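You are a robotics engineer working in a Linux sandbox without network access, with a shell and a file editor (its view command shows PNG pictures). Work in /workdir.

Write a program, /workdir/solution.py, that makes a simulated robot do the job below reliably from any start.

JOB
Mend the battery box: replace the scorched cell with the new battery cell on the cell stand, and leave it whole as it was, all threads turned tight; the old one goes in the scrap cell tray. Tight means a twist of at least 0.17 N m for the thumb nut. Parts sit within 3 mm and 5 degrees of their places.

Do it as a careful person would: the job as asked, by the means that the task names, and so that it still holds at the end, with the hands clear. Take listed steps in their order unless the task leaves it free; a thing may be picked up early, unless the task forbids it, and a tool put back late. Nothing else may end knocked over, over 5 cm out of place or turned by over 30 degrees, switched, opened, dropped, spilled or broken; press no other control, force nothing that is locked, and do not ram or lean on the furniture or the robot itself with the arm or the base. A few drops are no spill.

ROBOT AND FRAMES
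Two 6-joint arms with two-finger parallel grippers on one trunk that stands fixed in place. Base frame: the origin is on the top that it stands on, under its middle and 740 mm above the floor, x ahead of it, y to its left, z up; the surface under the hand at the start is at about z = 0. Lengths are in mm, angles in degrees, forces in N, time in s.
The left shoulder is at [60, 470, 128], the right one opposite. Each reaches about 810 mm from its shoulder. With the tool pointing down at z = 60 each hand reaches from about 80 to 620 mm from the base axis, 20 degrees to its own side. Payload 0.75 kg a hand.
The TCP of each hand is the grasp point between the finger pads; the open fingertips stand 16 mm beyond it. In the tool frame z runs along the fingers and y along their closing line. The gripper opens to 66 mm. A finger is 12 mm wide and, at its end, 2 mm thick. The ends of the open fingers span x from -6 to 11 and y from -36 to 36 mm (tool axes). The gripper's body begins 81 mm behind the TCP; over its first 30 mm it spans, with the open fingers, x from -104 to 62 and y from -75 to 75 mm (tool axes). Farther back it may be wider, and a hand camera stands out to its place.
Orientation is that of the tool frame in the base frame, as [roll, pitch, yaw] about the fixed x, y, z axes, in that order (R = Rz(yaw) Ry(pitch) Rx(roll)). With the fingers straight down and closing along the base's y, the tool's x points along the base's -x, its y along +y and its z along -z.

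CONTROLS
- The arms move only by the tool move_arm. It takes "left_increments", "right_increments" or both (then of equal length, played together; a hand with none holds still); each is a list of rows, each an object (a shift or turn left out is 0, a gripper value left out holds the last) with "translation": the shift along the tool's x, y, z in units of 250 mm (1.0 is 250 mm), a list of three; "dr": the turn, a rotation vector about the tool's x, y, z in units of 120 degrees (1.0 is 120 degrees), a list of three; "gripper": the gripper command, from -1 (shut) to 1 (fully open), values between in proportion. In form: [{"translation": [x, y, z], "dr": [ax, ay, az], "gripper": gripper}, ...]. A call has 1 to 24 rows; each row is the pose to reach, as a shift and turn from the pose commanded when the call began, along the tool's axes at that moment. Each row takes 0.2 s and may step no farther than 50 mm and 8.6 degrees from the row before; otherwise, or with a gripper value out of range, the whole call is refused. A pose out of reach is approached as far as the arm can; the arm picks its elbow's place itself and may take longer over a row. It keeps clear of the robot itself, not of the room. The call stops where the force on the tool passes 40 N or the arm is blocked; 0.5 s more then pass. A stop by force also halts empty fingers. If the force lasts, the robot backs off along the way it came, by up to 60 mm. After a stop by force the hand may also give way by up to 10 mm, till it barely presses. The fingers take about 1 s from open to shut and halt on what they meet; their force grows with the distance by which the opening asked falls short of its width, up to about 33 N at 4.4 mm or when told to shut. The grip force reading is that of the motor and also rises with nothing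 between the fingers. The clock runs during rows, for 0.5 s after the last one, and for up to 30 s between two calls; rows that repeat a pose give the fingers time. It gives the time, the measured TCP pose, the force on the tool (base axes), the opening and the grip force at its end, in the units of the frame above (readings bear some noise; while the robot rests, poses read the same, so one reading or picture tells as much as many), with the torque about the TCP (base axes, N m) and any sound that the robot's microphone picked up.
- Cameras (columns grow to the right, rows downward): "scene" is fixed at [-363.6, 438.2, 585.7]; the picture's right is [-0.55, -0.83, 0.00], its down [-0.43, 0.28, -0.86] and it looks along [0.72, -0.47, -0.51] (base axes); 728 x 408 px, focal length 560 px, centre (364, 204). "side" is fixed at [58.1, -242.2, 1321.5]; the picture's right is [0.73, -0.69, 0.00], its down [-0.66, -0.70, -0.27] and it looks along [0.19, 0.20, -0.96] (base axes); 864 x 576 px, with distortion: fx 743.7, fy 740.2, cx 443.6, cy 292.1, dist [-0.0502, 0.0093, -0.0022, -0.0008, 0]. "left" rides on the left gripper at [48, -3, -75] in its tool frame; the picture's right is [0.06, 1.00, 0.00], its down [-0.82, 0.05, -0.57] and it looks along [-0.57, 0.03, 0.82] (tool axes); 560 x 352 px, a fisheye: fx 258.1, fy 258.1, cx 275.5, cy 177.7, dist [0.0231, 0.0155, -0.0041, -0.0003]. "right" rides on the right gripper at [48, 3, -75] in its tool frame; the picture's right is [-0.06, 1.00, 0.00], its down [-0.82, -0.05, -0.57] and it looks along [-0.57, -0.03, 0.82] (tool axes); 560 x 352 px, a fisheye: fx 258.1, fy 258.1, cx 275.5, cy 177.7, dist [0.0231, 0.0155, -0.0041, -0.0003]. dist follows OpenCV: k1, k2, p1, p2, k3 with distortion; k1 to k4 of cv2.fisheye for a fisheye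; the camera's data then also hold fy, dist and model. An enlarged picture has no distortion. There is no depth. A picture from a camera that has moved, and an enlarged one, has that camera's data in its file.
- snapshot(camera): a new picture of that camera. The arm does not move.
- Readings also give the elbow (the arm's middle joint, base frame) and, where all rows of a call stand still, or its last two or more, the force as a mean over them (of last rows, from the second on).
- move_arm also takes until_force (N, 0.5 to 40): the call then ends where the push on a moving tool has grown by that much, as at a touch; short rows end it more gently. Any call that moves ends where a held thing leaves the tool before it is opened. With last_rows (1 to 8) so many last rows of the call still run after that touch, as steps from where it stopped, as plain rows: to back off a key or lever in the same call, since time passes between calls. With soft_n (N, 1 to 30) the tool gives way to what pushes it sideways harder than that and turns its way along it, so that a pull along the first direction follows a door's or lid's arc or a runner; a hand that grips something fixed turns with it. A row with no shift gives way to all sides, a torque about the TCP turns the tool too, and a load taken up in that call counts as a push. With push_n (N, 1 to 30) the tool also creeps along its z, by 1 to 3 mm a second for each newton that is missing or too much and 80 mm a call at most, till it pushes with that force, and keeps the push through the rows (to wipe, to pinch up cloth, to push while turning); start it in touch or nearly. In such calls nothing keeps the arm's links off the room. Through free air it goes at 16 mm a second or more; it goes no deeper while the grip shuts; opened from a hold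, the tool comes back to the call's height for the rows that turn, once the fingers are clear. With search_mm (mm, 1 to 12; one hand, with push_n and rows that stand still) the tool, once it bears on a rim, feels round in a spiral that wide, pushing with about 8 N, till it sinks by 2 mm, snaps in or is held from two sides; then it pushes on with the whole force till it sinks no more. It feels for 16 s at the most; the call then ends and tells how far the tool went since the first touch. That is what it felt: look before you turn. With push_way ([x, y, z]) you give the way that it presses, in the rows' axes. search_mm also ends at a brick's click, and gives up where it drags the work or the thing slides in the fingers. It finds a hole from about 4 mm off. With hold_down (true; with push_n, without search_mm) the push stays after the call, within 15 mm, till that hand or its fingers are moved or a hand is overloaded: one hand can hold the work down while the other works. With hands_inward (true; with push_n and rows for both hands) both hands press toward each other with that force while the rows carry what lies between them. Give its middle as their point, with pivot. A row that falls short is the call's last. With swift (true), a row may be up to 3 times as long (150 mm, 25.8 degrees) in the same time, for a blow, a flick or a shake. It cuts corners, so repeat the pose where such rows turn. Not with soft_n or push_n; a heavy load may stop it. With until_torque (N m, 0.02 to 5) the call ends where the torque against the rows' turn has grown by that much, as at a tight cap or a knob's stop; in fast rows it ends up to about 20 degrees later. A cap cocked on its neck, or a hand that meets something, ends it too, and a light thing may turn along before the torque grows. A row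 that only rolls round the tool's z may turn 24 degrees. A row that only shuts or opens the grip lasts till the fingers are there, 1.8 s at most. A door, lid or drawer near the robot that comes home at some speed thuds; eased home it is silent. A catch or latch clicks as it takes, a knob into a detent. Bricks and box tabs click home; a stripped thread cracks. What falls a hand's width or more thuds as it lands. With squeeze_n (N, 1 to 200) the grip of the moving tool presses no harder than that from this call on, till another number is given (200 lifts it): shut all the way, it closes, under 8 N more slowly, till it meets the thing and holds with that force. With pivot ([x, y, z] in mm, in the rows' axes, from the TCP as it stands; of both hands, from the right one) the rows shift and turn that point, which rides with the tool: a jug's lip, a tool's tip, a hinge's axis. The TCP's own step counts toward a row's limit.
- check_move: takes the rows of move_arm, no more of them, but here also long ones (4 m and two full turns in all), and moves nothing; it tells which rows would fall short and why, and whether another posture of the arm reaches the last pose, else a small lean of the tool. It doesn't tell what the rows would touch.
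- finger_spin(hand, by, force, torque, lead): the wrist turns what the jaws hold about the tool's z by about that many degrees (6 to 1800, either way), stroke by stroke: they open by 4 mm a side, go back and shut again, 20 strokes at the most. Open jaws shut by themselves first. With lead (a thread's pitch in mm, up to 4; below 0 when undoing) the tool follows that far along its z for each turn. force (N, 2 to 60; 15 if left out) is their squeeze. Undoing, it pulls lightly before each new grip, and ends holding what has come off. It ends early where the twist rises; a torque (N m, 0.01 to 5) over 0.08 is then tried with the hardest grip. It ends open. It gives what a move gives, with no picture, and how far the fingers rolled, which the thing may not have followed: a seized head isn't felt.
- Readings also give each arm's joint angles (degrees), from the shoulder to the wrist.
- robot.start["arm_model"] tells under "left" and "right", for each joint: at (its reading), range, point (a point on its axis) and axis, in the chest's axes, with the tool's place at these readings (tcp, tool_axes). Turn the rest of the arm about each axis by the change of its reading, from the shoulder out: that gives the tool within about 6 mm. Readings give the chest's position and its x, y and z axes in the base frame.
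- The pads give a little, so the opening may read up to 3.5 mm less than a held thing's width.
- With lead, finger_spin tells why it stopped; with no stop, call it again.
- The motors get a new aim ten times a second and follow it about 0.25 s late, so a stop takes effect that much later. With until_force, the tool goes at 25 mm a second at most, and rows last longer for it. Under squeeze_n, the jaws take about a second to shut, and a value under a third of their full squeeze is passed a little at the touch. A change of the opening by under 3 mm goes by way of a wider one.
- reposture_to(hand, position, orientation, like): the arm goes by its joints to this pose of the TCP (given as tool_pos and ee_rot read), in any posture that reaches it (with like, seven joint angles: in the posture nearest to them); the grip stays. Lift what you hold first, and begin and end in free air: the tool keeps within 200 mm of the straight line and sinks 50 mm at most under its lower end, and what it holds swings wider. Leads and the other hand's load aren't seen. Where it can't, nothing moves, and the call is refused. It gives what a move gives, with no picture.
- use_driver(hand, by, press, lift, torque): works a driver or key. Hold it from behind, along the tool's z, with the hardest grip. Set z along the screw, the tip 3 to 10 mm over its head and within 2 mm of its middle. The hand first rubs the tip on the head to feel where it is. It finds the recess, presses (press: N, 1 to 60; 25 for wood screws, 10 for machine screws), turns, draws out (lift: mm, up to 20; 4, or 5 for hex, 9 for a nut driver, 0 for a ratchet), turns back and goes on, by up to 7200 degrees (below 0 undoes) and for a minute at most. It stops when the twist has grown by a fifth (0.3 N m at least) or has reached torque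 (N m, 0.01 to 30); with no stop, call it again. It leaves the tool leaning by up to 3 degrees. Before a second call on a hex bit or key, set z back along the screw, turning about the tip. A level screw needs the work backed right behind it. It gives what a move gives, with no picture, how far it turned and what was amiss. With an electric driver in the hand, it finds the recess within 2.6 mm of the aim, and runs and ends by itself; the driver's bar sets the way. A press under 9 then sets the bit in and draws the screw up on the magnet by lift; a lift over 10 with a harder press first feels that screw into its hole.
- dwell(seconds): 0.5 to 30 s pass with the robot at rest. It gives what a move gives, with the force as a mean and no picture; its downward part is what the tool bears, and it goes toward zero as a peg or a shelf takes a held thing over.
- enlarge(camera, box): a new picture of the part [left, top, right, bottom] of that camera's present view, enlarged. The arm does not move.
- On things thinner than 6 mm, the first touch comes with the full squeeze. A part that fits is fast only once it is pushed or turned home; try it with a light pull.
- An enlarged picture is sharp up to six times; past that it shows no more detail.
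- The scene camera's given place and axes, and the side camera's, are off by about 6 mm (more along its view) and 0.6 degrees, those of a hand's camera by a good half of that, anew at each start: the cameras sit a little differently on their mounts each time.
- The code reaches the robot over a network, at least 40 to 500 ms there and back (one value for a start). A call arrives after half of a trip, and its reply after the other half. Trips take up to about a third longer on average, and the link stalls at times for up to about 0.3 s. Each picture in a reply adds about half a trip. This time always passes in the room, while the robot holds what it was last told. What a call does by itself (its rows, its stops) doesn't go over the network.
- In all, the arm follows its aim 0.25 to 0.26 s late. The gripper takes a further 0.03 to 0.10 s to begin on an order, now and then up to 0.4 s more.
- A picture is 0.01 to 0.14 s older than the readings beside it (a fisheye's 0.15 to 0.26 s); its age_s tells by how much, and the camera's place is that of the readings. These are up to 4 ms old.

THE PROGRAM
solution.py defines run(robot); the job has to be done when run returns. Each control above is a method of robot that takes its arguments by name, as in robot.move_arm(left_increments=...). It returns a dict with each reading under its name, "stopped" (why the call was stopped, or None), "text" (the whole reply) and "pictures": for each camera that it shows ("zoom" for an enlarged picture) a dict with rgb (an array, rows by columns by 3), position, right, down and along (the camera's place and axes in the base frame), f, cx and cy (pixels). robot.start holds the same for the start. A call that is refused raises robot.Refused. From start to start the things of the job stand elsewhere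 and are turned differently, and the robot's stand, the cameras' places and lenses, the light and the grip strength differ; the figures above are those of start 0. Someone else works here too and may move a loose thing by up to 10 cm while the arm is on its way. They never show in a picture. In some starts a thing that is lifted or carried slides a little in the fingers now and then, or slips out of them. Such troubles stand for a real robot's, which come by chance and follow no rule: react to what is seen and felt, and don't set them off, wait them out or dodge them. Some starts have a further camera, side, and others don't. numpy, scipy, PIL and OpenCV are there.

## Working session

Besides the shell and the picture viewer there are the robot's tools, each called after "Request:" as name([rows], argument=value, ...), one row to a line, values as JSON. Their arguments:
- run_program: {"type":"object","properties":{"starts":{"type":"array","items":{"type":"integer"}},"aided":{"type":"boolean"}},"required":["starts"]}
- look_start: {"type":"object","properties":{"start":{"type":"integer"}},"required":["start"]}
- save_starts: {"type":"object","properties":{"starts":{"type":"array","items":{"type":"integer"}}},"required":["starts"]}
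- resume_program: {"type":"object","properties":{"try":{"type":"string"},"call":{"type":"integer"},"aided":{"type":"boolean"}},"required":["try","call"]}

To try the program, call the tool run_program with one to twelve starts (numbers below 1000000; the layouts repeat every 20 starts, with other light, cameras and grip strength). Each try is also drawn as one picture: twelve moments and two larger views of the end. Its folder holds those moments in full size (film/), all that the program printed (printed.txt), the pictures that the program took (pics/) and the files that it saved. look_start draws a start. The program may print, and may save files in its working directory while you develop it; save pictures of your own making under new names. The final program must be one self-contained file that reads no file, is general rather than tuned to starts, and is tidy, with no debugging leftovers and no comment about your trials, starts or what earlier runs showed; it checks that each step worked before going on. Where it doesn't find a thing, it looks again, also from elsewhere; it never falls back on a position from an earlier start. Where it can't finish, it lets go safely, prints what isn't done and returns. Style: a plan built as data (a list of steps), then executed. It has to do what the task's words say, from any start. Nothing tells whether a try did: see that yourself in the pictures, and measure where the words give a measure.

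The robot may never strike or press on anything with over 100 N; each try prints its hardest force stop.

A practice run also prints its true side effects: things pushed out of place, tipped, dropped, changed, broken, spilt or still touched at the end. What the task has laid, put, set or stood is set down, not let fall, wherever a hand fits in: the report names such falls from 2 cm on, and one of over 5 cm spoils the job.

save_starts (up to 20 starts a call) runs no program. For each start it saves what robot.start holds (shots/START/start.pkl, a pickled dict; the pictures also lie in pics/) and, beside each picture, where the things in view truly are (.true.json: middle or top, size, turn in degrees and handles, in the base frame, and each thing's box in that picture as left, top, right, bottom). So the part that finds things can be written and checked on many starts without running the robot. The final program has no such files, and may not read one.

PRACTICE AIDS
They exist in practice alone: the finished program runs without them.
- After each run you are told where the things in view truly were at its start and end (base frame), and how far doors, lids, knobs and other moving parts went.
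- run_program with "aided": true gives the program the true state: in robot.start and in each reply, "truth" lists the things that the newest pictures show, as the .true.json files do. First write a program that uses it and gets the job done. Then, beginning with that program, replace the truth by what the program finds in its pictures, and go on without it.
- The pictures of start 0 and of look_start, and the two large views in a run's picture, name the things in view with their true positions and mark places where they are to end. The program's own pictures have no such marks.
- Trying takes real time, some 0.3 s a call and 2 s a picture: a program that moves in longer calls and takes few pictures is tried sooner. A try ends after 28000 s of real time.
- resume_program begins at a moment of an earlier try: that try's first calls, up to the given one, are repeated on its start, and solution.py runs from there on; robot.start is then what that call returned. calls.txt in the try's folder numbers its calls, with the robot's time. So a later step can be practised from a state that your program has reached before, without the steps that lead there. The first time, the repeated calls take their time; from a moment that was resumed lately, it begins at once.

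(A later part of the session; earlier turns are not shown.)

View /workdir/v/a.png

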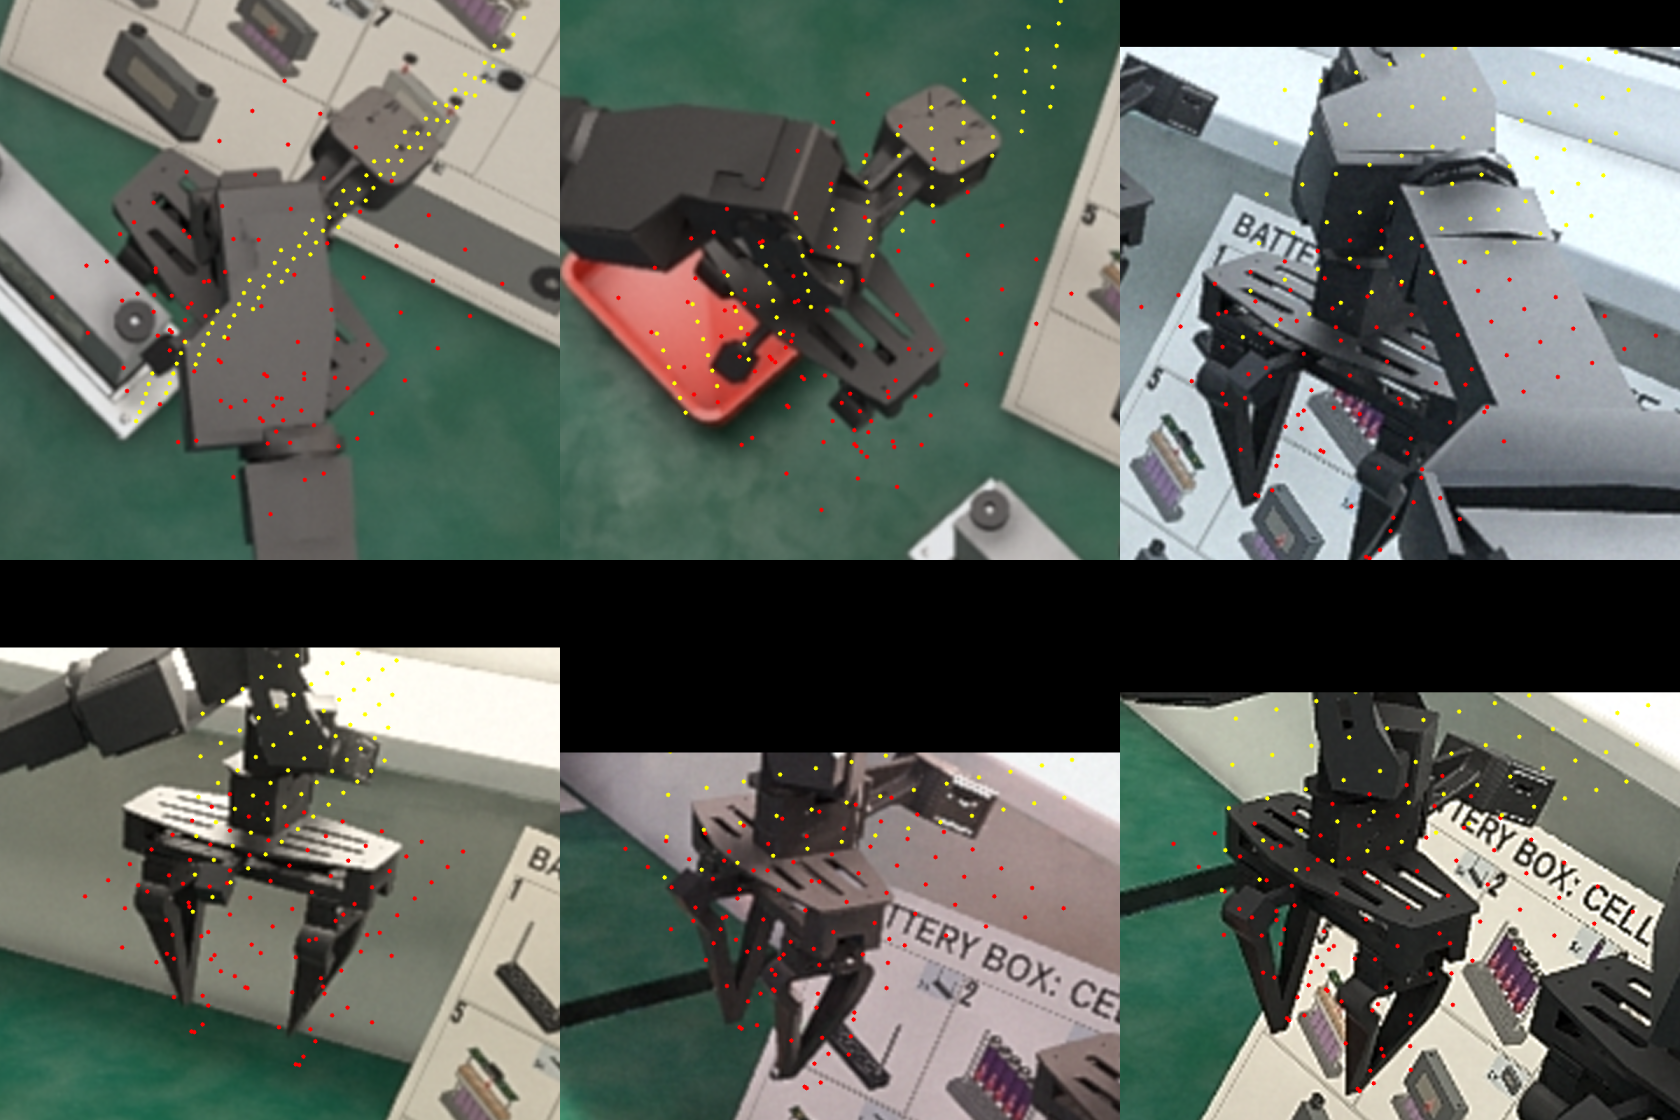

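```bash
cd /workdir/dev; python3 - <<'E'
import pickle,numpy as np
np.set_printoptions(precision=2,suppress=True,linewidth=200)
L=pickle.load(open('../runs/019_start2/L.pkl','rb'))
for i,(tag,t,c,q,p,F) in enumerate(L):
    if i in(0,64): q0=q;p0=p
    if i<64 and i not in range(44,50) and i<58 or 64<=i<100: print(tag,'cmd',(c-q0)[[1,2,4]],'q',(q-q0)[[0,1,2,4]],(p-p0).round(1),F)
E
```

```text
arrive cmd [-0.91  0.49 -0.12] q [0. 0. 0. 0.] [0. 0. 0.] 3.9
dwell cmd [-0.91  0.49 -0.12] q [-0.01 -0.06  0.14 -0.08] [-0.2 -0.1 -0.2] 3.8
dwell cmd [-0.91  0.49 -0.12] q [-0.02 -0.1   0.2  -0.1 ] [-0.4 -0.2 -0.2] 2.9
dwell cmd [-0.91  0.49 -0.12] q [-0.06 -0.16  0.23 -0.09] [-0.6 -0.5  0.3] 2.9
dwell cmd [-0.91  0.49 -0.12] q [-0.11 -0.26  0.32 -0.1 ] [-1.  -0.8  0.8] 2.7
grip cmd [-0.91  0.49 -0.12] q [-0.12 -0.43  0.8  -0.58] [-0.9 -0.9 -0.2] 3.9
grip cmd [-0.91  0.49 -0.12] q [-0.13 -0.48  0.62  0.01] [-2.4 -0.6  1.1] -1.7
roll cmd [-0.91  0.49 -0.12] q [-0.14 -0.5   0.74 -0.15] [-2.2 -0.4  0.7] 1.7
roll cmd [-0.91  0.49 -0.12] q [-0.13 -0.52  0.52 -0.17] [-1.7 -1.2  2.1] 1.5
arrive cmd [-1.04  0.66 -0.31] q [-0.08 -0.3   0.41 -0.48] [ 0.2 -0.4  0.6] 3.3
relax cmd [-0.3   0.41 -0.48] q [-0.07 -0.32  0.42 -0.37] [-0.3 -0.5  0.7] -2.6
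dwell cmd [-0.3   0.41 -0.48] q [-0.03 -0.33  0.39 -0.4 ] [-0.1 -0.3  1. ] -3.6
grip cmd [-0.3   0.41 -0.48] q [-0.03 -0.31  0.32 -0.37] [ 0.  -0.4  1.1] -0.4
grip cmd [-0.3   0.41 -0.48] q [-0.01 -0.31  0.32 -0.37] [ 0.  -0.5  1.1] 0.4
roll cmd [-0.3   0.41 -0.48] q [-0.08 -0.36  0.34 -0.19] [-0.5  0.4  1.5] -4.8
roll cmd [-0.3   0.41 -0.48] q [-0.06 -0.35  0.26 -0.27] [-0.1  0.1  1.9] -2.8
arrive cmd [-1.    0.34 -0.04] q [-0.03 -0.2  -0.4   0.2 ] [ 0.1 -0.8  3.9] 2.8
step cmd [-1.02  0.46 -0.14] q [-0.02 -0.2   0.02 -0.07] [-0.1 -0.5  1.7] 3.1
step cmd [-1.03  0.59 -0.25] q [ 0.   -0.26  0.32 -0.2 ] [-0.5 -0.2  0.7] 3.9
step cmd [-1.05  0.71 -0.36] q [-0.   -0.27  0.33 -0.19] [-0.6 -0.2  0.7] 3.4
step cmd [-1.06  0.83 -0.47] q [ 0.   -0.28  0.33 -0.27] [-0.3 -0.2  0.8] 3.3
step cmd [-1.08  0.95 -0.57] q [ 0.01 -0.29  0.33 -0.27] [-0.3 -0.1  0.9] 3.5
step cmd [-1.09  1.07 -0.68] q [-0.   -0.4   0.81 -0.59] [-0.7 -0.2 -0.6] 4.1
step cmd [-1.11  1.19 -0.79] q [ 0.   -0.44  0.88 -0.6 ] [-0.9 -0.1 -0.6] 1.4
step cmd [-1.12  1.31 -0.89] q [ 0.01 -0.48  0.9  -0.61] [-0.9 -0.  -0.4] 1.3
step cmd [-1.13  1.43 -1.  ] q [ 0.01 -0.49  0.9  -0.61] [-0.9 -0.  -0.3] 0.5
step cmd [-1.15  1.55 -1.1 ] q [ 0.01 -0.5   0.9  -0.8 ] [-0.3 -0.1 -0.2] 1.8
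step cmd [-1.16  1.67 -1.21] q [ 0.02 -0.5   0.92 -0.98] [ 0.3 -0.2 -0.2] 3.2
step cmd [-1.18  1.79 -1.32] q [ 0.02 -0.52  0.99 -0.99] [ 0.1 -0.1 -0.4] 2.8
step cmd [-1.19  1.91 -1.42] q [ 0.02 -0.53  1.   -0.98] [ 0.1 -0.1 -0.4] 3.4
step cmd [-1.2   2.03 -1.53] q [ 0.02 -0.54  1.21 -1.16] [ 0.  -0.2 -1.4] 3.6
step cmd [-1.22  2.15 -1.63] q [ 0.05 -0.56  1.35 -1.27] [ 0.   0.  -1.9] 3.8
step cmd [-1.23  2.27 -1.74] q [ 0.05 -0.56  1.44 -1.38] [ 0.1  0.  -2.4] 3.0
step cmd [-1.24  2.39 -1.84] q [ 0.06 -0.59  2.15 -1.85] [-0.4  0.2 -5.9] 3.7
step cmd [-1.25  2.5  -1.95] q [ 0.07 -0.62  2.52 -2.07] [-0.8  0.4 -7.5] 3.7
step cmd [-1.26  2.61 -2.05] q [ 0.06 -0.62  2.51 -1.98] [-1.1  0.4 -7.5] -1.2
step cmd [-1.27  2.73 -2.15] q [ 0.07 -0.63  2.51 -1.97] [-1.1  0.5 -7.3] -0.3
step cmd [-1.28  2.84 -2.26] q [ 0.07 -0.68  2.53 -1.98] [-1.1  0.5 -7.1] -0.2
step cmd [-1.29  2.95 -2.36] q [ 0.07 -0.68  2.53 -2.18] [-0.4  0.4 -7.1] 3.0
step cmd [-1.3   3.06 -2.46] q [ 0.07 -0.69  2.82 -2.39] [-0.6  0.4 -8.5] 3.3
step cmd [-1.31  3.17 -2.56] q [ 0.07 -0.68  3.13 -2.68] [ -0.6   0.4 -10.2] 2.9
same cmd [-1.31  3.17 -2.56] q [ 0.07 -0.69  3.13 -2.68] [ -0.6   0.4 -10.1] 2.5
same cmd [-1.31  3.17 -2.56] q [ 0.08 -0.72  3.19 -2.69] [ -0.8   0.5 -10.1] 2.3
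same cmd [-1.31  3.17 -2.56] q [ 0.07 -0.76  3.23 -2.7 ] [-0.9  0.5 -9.9] 2.2
step3 cmd [-1.37  4.05 -3.38] q [ 0.08 -0.89  3.52 -3.18] [ -0.2   0.4 -10.3] 2.4
step3 cmd [-1.4   4.48 -3.78] q [ 0.08 -0.88  4.61 -4.  ] [ -0.9   0.6 -16.1] 1.9
step3 cmd [-1.42  4.9  -4.18] q [ 0.08 -0.92  4.67 -4.01] [ -1.    0.6 -16. ] 1.8
step3 cmd [-1.44  5.31 -4.57] q [ 0.08 -0.96  5.15 -4.57] [ -0.7   0.6 -18.1] 2.5
step3 cmd [-1.45  5.72 -4.96] q [ 0.09 -1.    5.95 -5.15] [ -1.4   0.9 -22. ] 2.0
step3 cmd [-1.46  6.11 -5.35] q [ 0.07 -1.03  6.01 -5.37] [ -0.9   0.5 -22. ] 2.0
step3 cmd [-1.47  6.51 -5.74] q [ 0.07 -1.08  6.15 -5.56] [ -0.7   0.5 -22.4] 1.6
step3 cmd [-1.47  6.9  -6.12] q [ 0.08 -1.07  6.55 -5.87] [ -1.    0.6 -24.5] 1.8
dwell cmd [0.62 0.13 0.01] q [0. 0. 0. 0.] [0. 0. 0.] 0.4
dwell cmd [0.62 0.13 0.01] q [-0.    0.01  0.   -0.  ] [-0.   0.  -0.1] 1.2
dwell cmd [0.62 0.13 0.01] q [0.01 0.01 0.02 0.01] [-0.1  0.1 -0.2] 0.8
dwell cmd [0.62 0.13 0.01] q [-0.02  0.02  0.04  0.01] [-0.1  0.2 -0.3] -0.1
grip cmd [0.62 0.13 0.01] q [ 0.01  0.01  0.08 -0.02] [-0.4 -0.2 -0.5] 0.2
grip cmd [0.62 0.13 0.01] q [-0.01 -0.    0.08  0.19] [-1.1 -0.2 -0.4] -0.6
roll cmd [0.62 0.13 0.01] q [-0.01  0.    0.11  0.11] [-1.1 -0.5 -0.6] 1.2
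roll cmd [0.62 0.13 0.01] q [-0.01  0.07  0.09  0.21] [-1.2 -0.1 -1. ] -0.6
arrive cmd [ 0.61 -0.03  0.18] q [-0.03 -0.   -0.46  0.33] [ 0.9 -0.2  2.4] 2.8
relax cmd [-0.   -0.46  0.33] q [ 0.01  0.01 -0.49  0.5 ] [0.5 0.3 2.4] -0.2
dwell cmd [-0.   -0.46  0.33] q [-0.02 -0.   -0.5   0.5 ] [0.6 0.3 2.6] -0.2
grip cmd [-0.   -0.46  0.33] q [ 0.   -0.01 -0.53  0.59] [0.5 0.6 2.8] -2.2
grip cmd [-0.   -0.46  0.33] q [ 0.   -0.09 -0.5   0.59] [0.4 1.  3.2] -2.5
roll cmd [-0.   -0.46  0.33] q [-0.02 -0.06 -0.52  0.53] [0.5 0.4 3.1] -0.8
roll cmd [-0.   -0.46  0.33] q [-0.01 -0.06 -0.57  0.7 ] [0.2 0.6 3.3] -0.2
arrive cmd [-0.88  0.13  0.05] q [ 0.01 -0.46 -0.06  0.01] [0.1 0.8 3.3] 1.3
step cmd [-0.87  0.2  -0.04] q [ 0.01 -0.49 -0.01 -0.01] [-0.1  0.8  3.2] 2.1
step cmd [-0.85  0.28 -0.13] q [-0.02 -0.5   0.03 -0.08] [-0.   0.9  3. ] 2.8
step cmd [-0.83  0.35 -0.23] q [-0.03 -0.52  0.21 -0.28] [-0.1  0.8  2.3] 1.6
step cmd [-0.82  0.43 -0.32] q [-0.01 -0.59  0.43 -0.49] [-0.3  1.1  1.6] 1.5
step cmd [-0.8   0.5  -0.41] q [-0.01 -0.6   0.43 -0.48] [-0.4  1.1  1.6] -0.4
step cmd [-0.78  0.58 -0.51] q [-0.01 -0.63  0.49 -0.69] [0.  1.  1.5] 2.6
step cmd [-0.76  0.65 -0.6 ] q [-0.01 -0.63  0.5  -0.69] [-0.   1.   1.5] 1.5
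step cmd [-0.75  0.73 -0.69] q [-0.   -0.63  0.51 -0.68] [-0.1  1.1  1.4] 1.4
step cmd [-0.73  0.81 -0.78] q [-0.   -0.64  0.6  -0.88] [0.2 1.  1. ] 1.9
step cmd [-0.71  0.88 -0.88] q [-0.01 -0.64  0.61 -0.87] [0.1 1.  1. ] 2.3
step cmd [-0.69  0.96 -0.97] q [-0.02 -0.61  0.62 -0.88] [0.1 0.9 0.8] 1.4
step cmd [-0.67  1.03 -1.06] q [-0.01 -0.63  0.67 -0.91] [-0.   1.   0.6] 2.0
step cmd [-0.66  1.11 -1.16] q [-0.02 -0.67  0.73 -1.1 ] [0.3 0.8 0.6] 1.9
step cmd [-0.64  1.18 -1.25] q [-0.03 -0.66  0.87 -1.28] [ 0.3  0.7 -0.2] 2.3
step cmd [-0.62  1.26 -1.34] q [-0.02 -0.7   1.03 -1.48] [ 0.3  0.8 -0.8] 2.0
step cmd [-0.6   1.33 -1.44] q [-0.02 -0.68  1.05 -1.48] [ 0.2  0.8 -1. ] 2.8
step cmd [-0.58  1.4  -1.53] q [-0.02 -0.69  1.31 -1.6 ] [-0.6  1.  -2.3] 2.4
step cmd [-0.57  1.48 -1.62] q [-0.02 -0.69  1.35 -1.67] [-0.5  1.  -2.5] 2.4
step cmd [-0.55  1.55 -1.71] q [-0.02 -0.7   1.36 -1.66] [-0.5  1.  -2.5] 2.2
step cmd [-0.53  1.63 -1.81] q [-0.02 -0.69  1.36 -1.67] [-0.6  1.  -2.6] 2.2
```

```bash
cd /workdir/dev && wc -l src/*.py && cat mk.sh && cat src/10_geometry.py src/20_shapes.py src/30_parts.py
```

```text
  101 src/10_geometry.py
   83 src/20_shapes.py
   76 src/30_parts.py
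  246 src/40_vision.py
  242 src/50_arm.py
   84 src/55_relief.py
  191 src/60_bench.py
  277 src/70_skills.py
  194 src/80_plan.py
 1494 total
#!/bin/bash
# mk.sh [extra python line]  -> debug build ; mk.sh final -> clean build
cd /workdir
if [ "$1" = final ]; then cat dev/src/*.py > solution.py; else (cat dev/src/*.py dev/debug.py; echo "$1") > solution.py; fi
python3 -c "import ast;ast.parse(open('solution.py').read());exec(open('solution.py').read())" && wc -l solution.py
from functools import cached_property

import cv2
import numpy as np
from scipy.spatial.transform import Rotation

RAD = np.pi / 180


class Trouble(Exception):
    """A step did not work out."""


# ---------------------------------------------------------------- geometry (mm, degrees)

def pose(p=(0, 0, 0), R=np.eye(3)):
    T = np.eye(4)
    T[:3, :3], T[:3, 3] = R, p
    return T


def inv(T):
    return pose(-T[:3, :3].T @ T[:3, 3], T[:3, :3].T)


def apply(T, X):
    return np.asarray(X, float) @ T[:3, :3].T + T[:3, 3]


def rot(w):
    return cv2.Rodrigues(RAD * np.array(w, float))[0]


def rot_y(a):
    c, s = np.cos(a * RAD), np.sin(a * RAD)
    return np.array([[c, 0, s], [0, 1, 0], [-s, 0, c]])


def rot_z(a):
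    c, s = np.cos(a * RAD), np.sin(a * RAD)
    return np.array([[c, -s, 0], [s, c, 0], [0, 0, 1]])


def twist(x):
    return pose(x[:3], rot(x[3:]))


def untwist(T):
    return np.r_[T[:3, 3], Rotation.from_matrix(T[:3, :3]).as_rotvec(degrees=True)]


def adjoint(T):
    """Carries a small twist from the frame T into the frame that T is given in."""
    A = np.zeros((6, 6))
    A[:3, :3] = A[3:, 3:] = T[:3, :3]
    A[:3, 3:] = RAD * np.cross(T[:3, 3], T[:3, :3].T).T
    return A


def between(A, B, t):
    turn = untwist(inv(A) @ B)[3:]
    return pose(A[:3, 3] + t * (B[:3, 3] - A[:3, 3]), A[:3, :3] @ rot(t * turn))


def raised(T, dz):
    return pose((0, 0, dz)) @ T


def at_height(T, z):
    return raised(T, z - T[2, 3])


def flat(x, y, yaw, z=0.0):
    return pose((x, y, z), rot_z(yaw))


def yaw_of(T):
    return np.arctan2(T[1, 0], T[0, 0]) / RAD


def tilt_of(T):
    return np.arccos(np.clip(T[2, 2], -1, 1)) / RAD


def wrap(a, period=360):
    return (a + period / 2) % period - period / 2


def pointing_down(p, heading, lean=0.0):
    """Tool pose whose camera faces the heading; the fingers lean that way by lean."""
    return pose(p, rot_z(heading) @ rot_y(180 - lean))


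def heading_of(T):
    return np.arctan2(-T[0, 1], T[1, 1]) / RAD


def norm(x):
    return np.linalg.norm(x, axis=-1)


# ---------------------------------------------------------------- shapes
# Each shape gives points and tangents along its edges, and the span over which rays run inside it.

def segment(a, b, step):
    a, b = np.array(a, float), np.array(b, float)
    n = max(int(norm(b - a) / step), 1)
    return a + np.outer((np.arange(n) + 0.5) / n, b - a), np.tile((b - a) / norm(b - a), (n, 1))


class Line:
    solid = False

    def __init__(self, a, b):
        self.a, self.b = a, b

    def edges(self, eye, step):
        return [segment(self.a, self.b, step / 2)]


class Block:
    """An upright box; a rectangular mark if it has no height."""

    def __init__(self, half_x, half_y, z0, z1=None, x=0.0, y=0.0):
        self.solid = z1 is not None
        self.lo = np.array([x - half_x, y - half_y, z0])
        self.hi = np.array([x + half_x, y + half_y, z1 if self.solid else z0])

    def edges(self, eye, step):
        (x0, y0, z0), (x1, y1, z1) = self.lo, self.hi
        c = [(x0, y0), (x1, y0), (x1, y1), (x0, y1)]
        out = [segment((*c[i], z), (*c[i - 1], z), step) for z in (z1, z0)[:1 + self.solid] for i in range(4)]
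        return out + [segment((*p, z0), (*p, z1), step) for p in c if z1 - z0 > 3]

    def span(self, eye, D, shrink):
        a, b = (self.lo + shrink - eye) / D, (self.hi - shrink - eye) / D
        return np.minimum(a, b).max(1), np.maximum(a, b).min(1)


class Round:
    """An upright cylinder; a circular mark if it has no height."""

    def __init__(self, r, z0, z1=None, x=0.0, y=0.0):
        self.solid = z1 is not None
        self.r, self.z0, self.z1, self.c = r, z0, z1 if self.solid else z0, np.array([x, y])

    def edges(self, eye, step):
        a = np.linspace(0, 2 * np.pi, max(16, int(10 * self.r / step)), endpoint=False)
        ring = self.c + self.r * np.c_[np.cos(a), np.sin(a)]
        out = [(np.c_[ring, 0 * a + z], np.c_[-np.sin(a), np.cos(a), 0 * a])
               for z in (self.z1, self.z0)[:1 + self.solid]]
        e = eye[:2] - self.c
        if self.z1 - self.z0 > 3 and norm(e) > self.r:
            for side in (-1, 1):
                b = np.arctan2(e[1], e[0]) + side * np.arccos(self.r / norm(e))
                p = self.c + self.r * np.array([np.cos(b), np.sin(b)])
                out.append(segment((*p, self.z0), (*p, self.z1), step))
        return out

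    def span(self, eye, D, shrink):
        e = eye[:2] - self.c
        A, B = (D[:, :2] ** 2).sum(1), D[:, :2] @ e
        root = np.sqrt(np.maximum(B * B - A * (e @ e - (self.r - shrink) ** 2), 0))
        a, b = (self.z0 + shrink - eye[2]) / D[:, 2], (self.z1 - shrink - eye[2]) / D[:, 2]
        return np.maximum((-B - root) / A, np.minimum(a, b)), np.minimum((root - B) / A, np.maximum(a, b))


def outline(shapes, eye, step):
    parts = [edge for shape in shapes for edge in shape.edges(eye, step)]
    return np.vstack([p for p, _ in parts]), np.vstack([d for _, d in parts])


def hidden(shapes, eye, P, shrink=0.08):
    """Which of the points lie behind one of the shapes as seen from the eye."""
    D = P - eye
    D = np.where(abs(D) < 1e-9, 1e-9, D)
    out = np.zeros(len(P), bool)
    for shape in shapes:
        if shape.solid:
            t0, t1 = shape.span(eye, D, shrink)
            out |= (t0 < t1) & (t0 < 1) & (t1 > 0)
    return out


# ---------------------------------------------------------------- the parts
# A part's frame lies under its middle, with y along it. Heights in the box count from the table.

ROD_Y, ROD_TOP, POCKET_TOP, HOOD_TOP, TRAY_FLOOR = 66.0, 111.0, 24.0, 101.15, 3.0
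POCKETS = [pose((0, 23.0 * i, 12.0)) for i in range(-2, 3)]
THREAD_TURNS, THREAD_PITCH = 6.0, 1.0


class Kind:
    """How a part looks and is gripped: across x, with the fingertips at the height grip."""

    def __init__(self, shapes, size, colour, spots, width=0.0, grip=0.0):
        self.shapes, self.colour, self.width, self.grip = shapes, colour, width, grip
        self.half, self.height = np.array(size[:2]) / 2, size[2]
        self.round, self.gape = size[0] == size[1], width + 20
        self.spots = np.array(spots, float)      # points that show its colour from any side

    def ring(self, margin):
        """Points on the table round its foot."""
        shape = Round(self.half[0] + margin, 0) if self.round else Block(*self.half + margin, 0)
        return outline([shape], np.zeros(3), 16)[0]

    def bulk(self, margin=0.0, step=12):
        """Points all over its bottom and its top."""
        xs, ys = (np.linspace(-h, h, 2 + int(2 * h / step)) for h in self.half + margin)
        return lattice(xs, ys, (0, self.height))


def lattice(*axes):
    return np.stack(np.meshgrid(*axes, indexing="ij"), -1).reshape(-1, len(axes)).astype(float)


def rod_holes(r, z):
    return [Round(r, z, y=y) for y in (-ROD_Y, ROD_Y)]


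def knob(y=0.0, z=0.0):
    return [Round(12.02, z + 4.25, z + 15.2, y=y), Round(7, z, z + 4.25, y=y), Round(3.15, z + 15.2, y=y)]


NEST = Kind([Block(37.6, 104.4, 0, 8), Block(26.5, 84.5, 8, 17.5)], (75, 209, 18), None, [])
CARRIER = Kind([Block(20, 78, 8, POCKET_TOP)] + [Round(3, POCKET_TOP, ROD_TOP - 0.8, y=y) for y in (-ROD_Y, ROD_Y)],
               (40, 156, ROD_TOP), None, [])
BOX = Kind(NEST.shapes + [Block(20, 78, 8, POCKET_TOP), Block(20, 78, POCKET_TOP, HOOD_TOP)]
           + knob(-ROD_Y, HOOD_TOP) + knob(ROD_Y, HOOD_TOP), (75, 209, 117), "grey",
           np.r_[lattice((-30, 30), (-96, -48, 0, 48, 96), [5]), lattice((-13, 13), (-70, -35, 0, 35, 70), (50, 95))])
HOOD = Kind([Block(20, 78, 0, 77.15)] + rod_holes(4.1, 77.15), (40, 156, 77.15), "grey",
            lattice((-15, 15), (-72, -36, 0, 36, 72), (5, 72)), width=40, grip=60)
BOARD = Kind([Block(12, 73, 0, 1.6), Block(11, 18, 1.6, 10)] + rod_holes(3.8, 1.6)
             + [Block(6, 4, 1.8, y=y) for y in (-52, 52)] + [Block(3, 4, 3.1, x=x, y=y) for x in (-4.5, 4.5) for y in (-29, 29)],
             (24, 146, 10), "not green",
             np.r_[lattice((-7, 7), (-14, 14), [5]), lattice((-4, 4), (-52, -29, 29, 52), [2])], width=22, grip=4.0)
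BAR = Kind([Block(12, 73, 0, 8), Block(4, 56, 8.1)] + rod_holes(3.8, 8), (24, 146, 8), "orange",
           lattice((-8, 8), np.linspace(-68, 68, 7), [8]), width=24, grip=3.2)
SPACER = Kind([Block(14, 73, 0, 12)] + rod_holes(3.8, 12) + [Round(4.25, 12, y=p[1, 3]) for p in POCKETS],
              (28, 146, 12), "grey", lattice((-9, 9), np.linspace(-68, 68, 7), [9]), width=28, grip=3.5)
NUT = Kind(knob(), (24, 24, 15.2), "grey", lattice((-5, 5), (-5, 5), (7, 13)), width=24, grip=3.5)
CELL_BODY = [Round(9, 0, 63.9), Round(3.75, 65)]
NEW_CELL = Kind(CELL_BODY + [Round(7.75, 64.3)], (18, 18, 65), "purple",
                lattice((-3, 3), (-3, 3), (4, 14, 24)), width=18, grip=51)
OLD_CELL = Kind(CELL_BODY, (18, 18, 65), "not green", lattice((-3, 3), (-3, 3), (6, 32, 58)), width=18, grip=51)
TRAY = Kind([Line(a, b) for s in (-1, 1) for rim in (0, 6.3) for a, b in (
    lattice([s * (59 - rim)], (-62, 62), [30]), lattice((-42, 42), [s * (79 - rim)], [30]))],
    (118, 158, 30), "red", lattice((-48, -16, 16, 48), (-68, -34, 0, 34, 68), [28]))

# Each thing with its seat on the carrier; a nut's is where its thread takes.
INVENTORY = [
    ("box", BOX, None), ("nest", NEST, None), ("carrier", CARRIER, pose()), ("tray", TRAY, None),
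    ("new cell", NEW_CELL, None), ("scorched cell", OLD_CELL, None),
    ("spacer", SPACER, pose((0, 0, 68))), ("bar", BAR, pose((0, 0, 80))), ("board", BOARD, pose((0, 0, 88))),
    ("hood", HOOD, pose((0, 0, POCKET_TOP))),
    ("left nut", NUT, pose((0, ROD_Y, HOOD_TOP + THREAD_TURNS * THREAD_PITCH))),
    ("right nut", NUT, pose((0, -ROD_Y, HOOD_TOP + THREAD_TURNS * THREAD_PITCH))),
]
```

```bash
cd /workdir/dev && cat src/40_vision.py
```

```text
# ---------------------------------------------------------------- pictures

class View:
    """A picture with its lens, its colour gradients and its colour classes."""

    def __init__(self, picture):
        u, _, v = np.linalg.svd(np.array([picture["right"], picture["down"], picture["along"]], float).T)
        self.T = pose(picture["position"], u @ v)
        self.f, self.centre = picture["f"], np.array([picture["cx"], picture["cy"]]) - 0.5
        self.focal = np.array([self.f, picture.get("fy") or self.f])
        self.dist = list(picture.get("dist", ()))
        self.rgb = np.ascontiguousarray(picture["rgb"])
        self.h, self.w = self.rgb.shape[:2]
        self.free = np.ones((self.h, self.w), np.uint8)

    @cached_property
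    def gradients(self):
        tone = cv2.GaussianBlur(20 * np.sqrt(self.rgb.astype(np.float32) + 10), (0, 0), 1.0)
        return cv2.Sobel(tone, -1, 1, 0, scale=1 / 8), cv2.Sobel(tone, -1, 0, 1, scale=1 / 8)

    @cached_property
    def colours(self):
        r, g, b = np.log(cv2.GaussianBlur(self.rgb.astype(np.float32), (0, 0), 0.8) + 8).transpose(2, 0, 1)
        gr, gb = g - r, g - b
        green = (gr + 0.5 * gb > 0.27) & (gr > 0.15) & (gb > -0.05)
        return {"green": green, "bare": cv2.erode(np.uint8(green), np.ones((5, 5))) > 0,
                "not green": ~green, "grey": ~green & (gr > -0.25) & (abs(gb) < 0.3),
                "blue": (gr > 0.1) & (gb < -0.2), "purple": (gr < -0.1) & (gb < -0.22),
                "red": (gr < -0.1) & (abs(gb) < -0.7 * gr), "orange": (gr < -0.15) & (gb > 0.35)}

    def probe(self, colour, X):
        """Which of these points of the camera's frame are in view, and which of them show the colour."""
        uv = self.pixels(X)
        seen = self.shows(uv) & (X[..., 2] > 5)
        u, v = (np.round(uv[..., i]).astype(int) * seen for i in (0, 1))
        return seen, seen & self.colours[colour][v, u]

    def pixels(self, X):
        p = np.clip(X[..., :2] / np.maximum(X[..., 2:], 1.0), -20, 20)
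        if self.dist:
            r = norm(p)[..., None] + 1e-9
            if len(self.dist) == 4:
                p = p / r * np.arctan(r) * np.polyval([*self.dist[::-1], 1], np.arctan(r) ** 2)
            else:
                p = p * np.polyval([self.dist[1], self.dist[0], 1], np.minimum(r, 1) ** 2)
        return self.focal * p + self.centre

    def shows(self, uv):
        u, v = np.round(uv[..., 0]).astype(int), np.round(uv[..., 1]).astype(int)
        inside = (u > 3) & (v > 3) & (u < self.w - 4) & (v < self.h - 4)
        return inside & (self.free[np.clip(v, 0, self.h - 1), np.clip(u, 0, self.w - 1)] > 0)

    def cover(self, X):
        """Leaves out what lies behind the hull of these points."""
        hull = cv2.convexHull(np.clip(self.pixels(X), -2e4, 2e4).astype(np.int32))
        cv2.fillConvexPoly(self.free, hull, 0)
        cv2.polylines(self.free, [hull], True, 0, 8)

    @staticmethod
    def sample(image, uv):
        uv = uv.astype(np.float32)
        return cv2.remap(image, uv[..., 0], uv[..., 1], cv2.INTER_LINEAR)

    def contrast(self, uv, n):
        """Strength of an edge across the normals n."""
        gx, gy = (self.sample(g, uv) for g in self.gradients)
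        nx, ny = n[..., :1].astype(np.float32), n[..., 1:].astype(np.float32)
        return np.maximum(norm(gx * nx + gy * ny) - norm(gy * nx - gx * ny), 0)

    def nearest_edges(self, uv, n, reach):
        """Distance along each normal to the likeliest edge, and a weight for it."""
        offsets = 0.5 * np.arange(-int(2 * reach) - 2, int(2 * reach) + 3)
        r = self.contrast(uv[:, None] + offsets[None, :, None] * n[:, None], n[:, None])
        mid = r[:, 1:-1]
        peaks = (mid >= r[:, :-2]) & (mid > r[:, 2:])
        merit = peaks * mid / (mid + 5) * np.exp(-0.5 * (1.3 * offsets[1:-1] / reach) ** 2)
        k, i = np.arange(len(r)), merit.argmax(1) + 1
        a, b, c = r[k, i - 1], r[k, i], r[k, i + 1]
        distance = offsets[i] + 0.25 * np.clip((a - c) / np.minimum(a - 2 * b + c, -1e-6), -1, 1)
        return distance, np.where((merit.max(1) > 0) & (b > 1.5), b / (b + 4), 0)


def search(kind, view, centre, radius, rest=np.eye(4), count=4, step=4.0):
    """The likeliest poses of a part that rests on the green table, by its colour, each with a score up to 1."""
    spots = apply(rest, kind.spots)
    ring = kind.ring(9) if tilt_of(rest) < 1 else outline([Block(*abs(apply(rest, kind.bulk())).max(0)[:2] + 9, 0)], 0, 16)[0]
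    n, pad = int(radius / step), int(norm(ring).max() / step) + 2
    line = step * np.arange(-n - pad, n + pad + 1)

    def plan_view(colour, z):
        points = lattice(centre[0] + line, centre[1] + line, [z]).reshape(len(line), len(line), 3)
        return np.array(view.probe(colour, apply(inv(view.T), points)), np.float32)

    def share(layers, points, yaw):
        cells = pad + np.round(points @ rot_z(yaw).T / step).astype(int)
        seen, match = sum(layers[p[2]][:, i:i + 2 * n + 1, j:j + 2 * n + 1] for p, (i, j, _) in zip(points, cells))
        return match / np.maximum(seen, 0.8 * len(points))

    body = {z: plan_view(kind.colour, z) for z in set(spots[:, 2])}
    ground = {0: plan_view("green", 0)}
    ground[0][1] += plan_view("blue", 0)[1] * (kind is NEW_CELL)
    yaws = [0] if kind.round and abs(rest[2, 2]) > 0.9 else np.arange(-90, 90 if abs(rest[2, 2]) > 0.9 else 270, 7.5)
    scores = np.array([share(body, spots, yaw) ** 2 * share(ground, ring, yaw) for yaw in yaws])
    found = []
    for _ in range(count):
        k, i, j = np.unravel_index(scores.argmax(), scores.shape)
        found.append((scores[k, i, j], flat(centre[0] + line[pad + i], centre[1] + line[pad + j], yaws[k]) @ rest))
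        scores[:, max(i - 7, 0):i + 8, max(j - 7, 0):j + 8] = 0
    return found


class Fit:
    """Lays the edges of some shapes onto a picture, starting from an uncertain pose in the camera's frame.

    shift is the twist from that pose to the one found, info what the edges alone know of it,
    and support the share of the visible edge points that lie on an edge of the picture."""

    def __init__(self, view, shapes, start, cov, screens=(), step=2.0):
        self.view, self.shapes, self.start, self.screens, self.step = view, shapes, start, screens, step
        self.cov = cov + 1e-6 * np.eye(6)
        self.prior = np.linalg.inv(self.cov)
        self.shift, self.info, self.support, self.count = np.zeros(6), np.zeros((6, 6)), 0.0, 0
        results = [r for r in map(self.refine, self.guesses()) if r]
        if results:
            _, self.shift, self.info, self.support, self.count = max(results, key=lambda r: r[0])
        self.T = start @ twist(self.shift)

    def unscreened(self, X):
        keep = np.ones(len(X), bool)
        for shapes, S in self.screens:
            keep &= ~hidden(shapes, inv(S)[:3, 3], apply(inv(S), X))
        return keep

    def shows(self, kind):
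        """Whether what was found has the colour of this kind of part."""
        if not kind.colour:
            return True
        X = apply(self.T, kind.spots)
        seen, match = self.view.probe(kind.colour, X[self.unscreened(X)])
        return match.sum() >= 0.4 * seen.sum()

    def visible(self, T):
        eye = inv(T)[:3, 3]
        P, D = outline(self.shapes, eye, self.step)
        X = apply(T, P)
        keep = (X[:, 2] > 10) & self.view.shows(self.view.pixels(X))
        P, D, X = P[keep], D[keep], X[keep]
        keep = ~hidden(self.shapes, eye, P) & self.unscreened(X)
        return P[keep], D[keep]

    def project(self, T, P, D):
        """Pixels, edge normals, and how a twist of the shapes moves the pixels."""
        X = apply(T, P)
        lens = np.zeros((len(P), 2, 3))
        lens[:, 0, 0] = lens[:, 1, 1] = 1
        lens[:, :, 2] = -X[:, :2] / X[:, 2:]
        lens = (lens * (self.view.f / X[:, 2])[:, None, None]) @ T[:3, :3]
        t = np.einsum("nij,nj->ni", lens, D)
        n = np.c_[-t[:, 1], t[:, 0]] / (norm(t)[:, None] + 1e-9)
        J = np.concatenate([lens, RAD * np.cross(P[:, None], lens)], 2)
        return self.view.pixels(X), n, J, np.minimum(norm(t) * self.step / 3, 1)

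    def guesses(self):
        """The best few twists on a grid over the three ways in which the outline is least sure."""
        P, D = self.visible(self.start)
        if len(P) < 12:
            return []
        pick = slice(None, None, max(1, len(P) // 130))
        uv, n, J, share = self.project(self.start, P[pick], D[pick])
        root = np.linalg.cholesky(self.cov)
        _, spread, ways = np.linalg.svd(np.einsum("ni,nij->nj", n, J) @ root / np.sqrt(len(uv)), full_matrices=False)
        counts = np.minimum(np.round(3.2 * spread[:3] / 1.6), [22, 16, 5]).astype(int)
        axes = [np.arange(-c, c + 1) * 3.2 / max(c, 1) for c in counts]
        grid = np.stack(np.meshgrid(*axes), -1).reshape(-1, 3)
        grid = grid[norm(grid) < 3.6]
        twists = grid @ ways[:3] @ root.T
        r = self.view.contrast(uv + np.einsum("nij,kj->kni", J, twists, optimize=True), n[None])
        score = (r / (r + 5)) @ share / share.sum() * (1 - 0.012 * norm(grid) ** 2)
        found = [np.zeros(6)]
        while len(found) < 4 and score.max() > 0:
            best = score.argmax()
            if grid[best].any():
                found.append(twists[best])
            score[norm((grid - grid[best]) * spread[:3]) < 3.5] = 0
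        return found

    def refine(self, x):
        for i, reach in enumerate((6, 5, 4, 4, 3, 3, 2, 2, 1.5)):
            T = self.start @ twist(x)
            if i % 3 == 0:
                P, D = self.visible(T)
                if len(P) < 12:
                    return None
            uv, n, J, share = self.project(T, P, D)
            J = np.einsum("ni,nij->nj", n, J)
            distance, strength = self.view.nearest_edges(uv, n, reach)
            dx = np.zeros(6)
            for _ in range(4):
                weight = share * strength / (1 + ((distance - J @ dx) / (0.3 * reach)) ** 2) / (0.7 * reach) ** 2
                info = J.T @ (J * weight[:, None])
                dx = np.linalg.solve(info + self.prior, J.T @ (weight * distance) - self.prior @ x)
            x = untwist(twist(x) @ twist(dx))
        on_edge = share * (abs(distance - J @ dx) < 1.2) / share.sum()
        merit = on_edge @ strength - 0.002 * x @ self.prior @ x
        return merit, x, info, on_edge @ (strength > 0), len(P)


# ---------------------------------------------------------------- what is known, and how surely

class Belief:
    """One Gaussian over the errors of both arms and the poses of all things."""

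    def __init__(self):
        self.cov, self.owners = np.zeros((0, 0)), []

    def add(self, owner, sigma):
        owner.slot = slice(len(self.cov), len(self.cov) + len(sigma))
        self.cov = np.pad(self.cov, (0, len(sigma)))
        self.owners.append(owner)
        self.reset(owner, np.diag(np.square(sigma)))

    def reset(self, owner, cov):
        self.cov[owner.slot] = 0
        self.cov[:, owner.slot] = 0
        self.cov[owner.slot, owner.slot] = cov

    def loosen(self, owner, cov):
        self.cov[owner.slot, owner.slot] += cov

    def fade(self, index, keep, sigma):
        self.cov[index] *= keep[:, None]
        self.cov[:, index] *= keep
        self.cov[index, index] += (1 - keep ** 2) * sigma ** 2

    def absorb(self, H, fit):
        """Takes in a fit whose twist depends on the unknowns by H."""
        floor = np.diag(np.square([0.1, 0.1, 0.15, 0.08, 0.08, 0.06]))
        soften = np.linalg.inv(np.eye(6) + fit.info @ (fit.cov + floor))
        PH = self.cov @ H.T
        dx = PH @ soften @ (fit.info + fit.prior) @ fit.shift
        self.cov = self.cov - PH @ soften @ fit.info @ PH.T
        self.cov = (self.cov + self.cov.T) / 2
        for owner in self.owners:
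            owner.nudge(dx[owner.slot])
```

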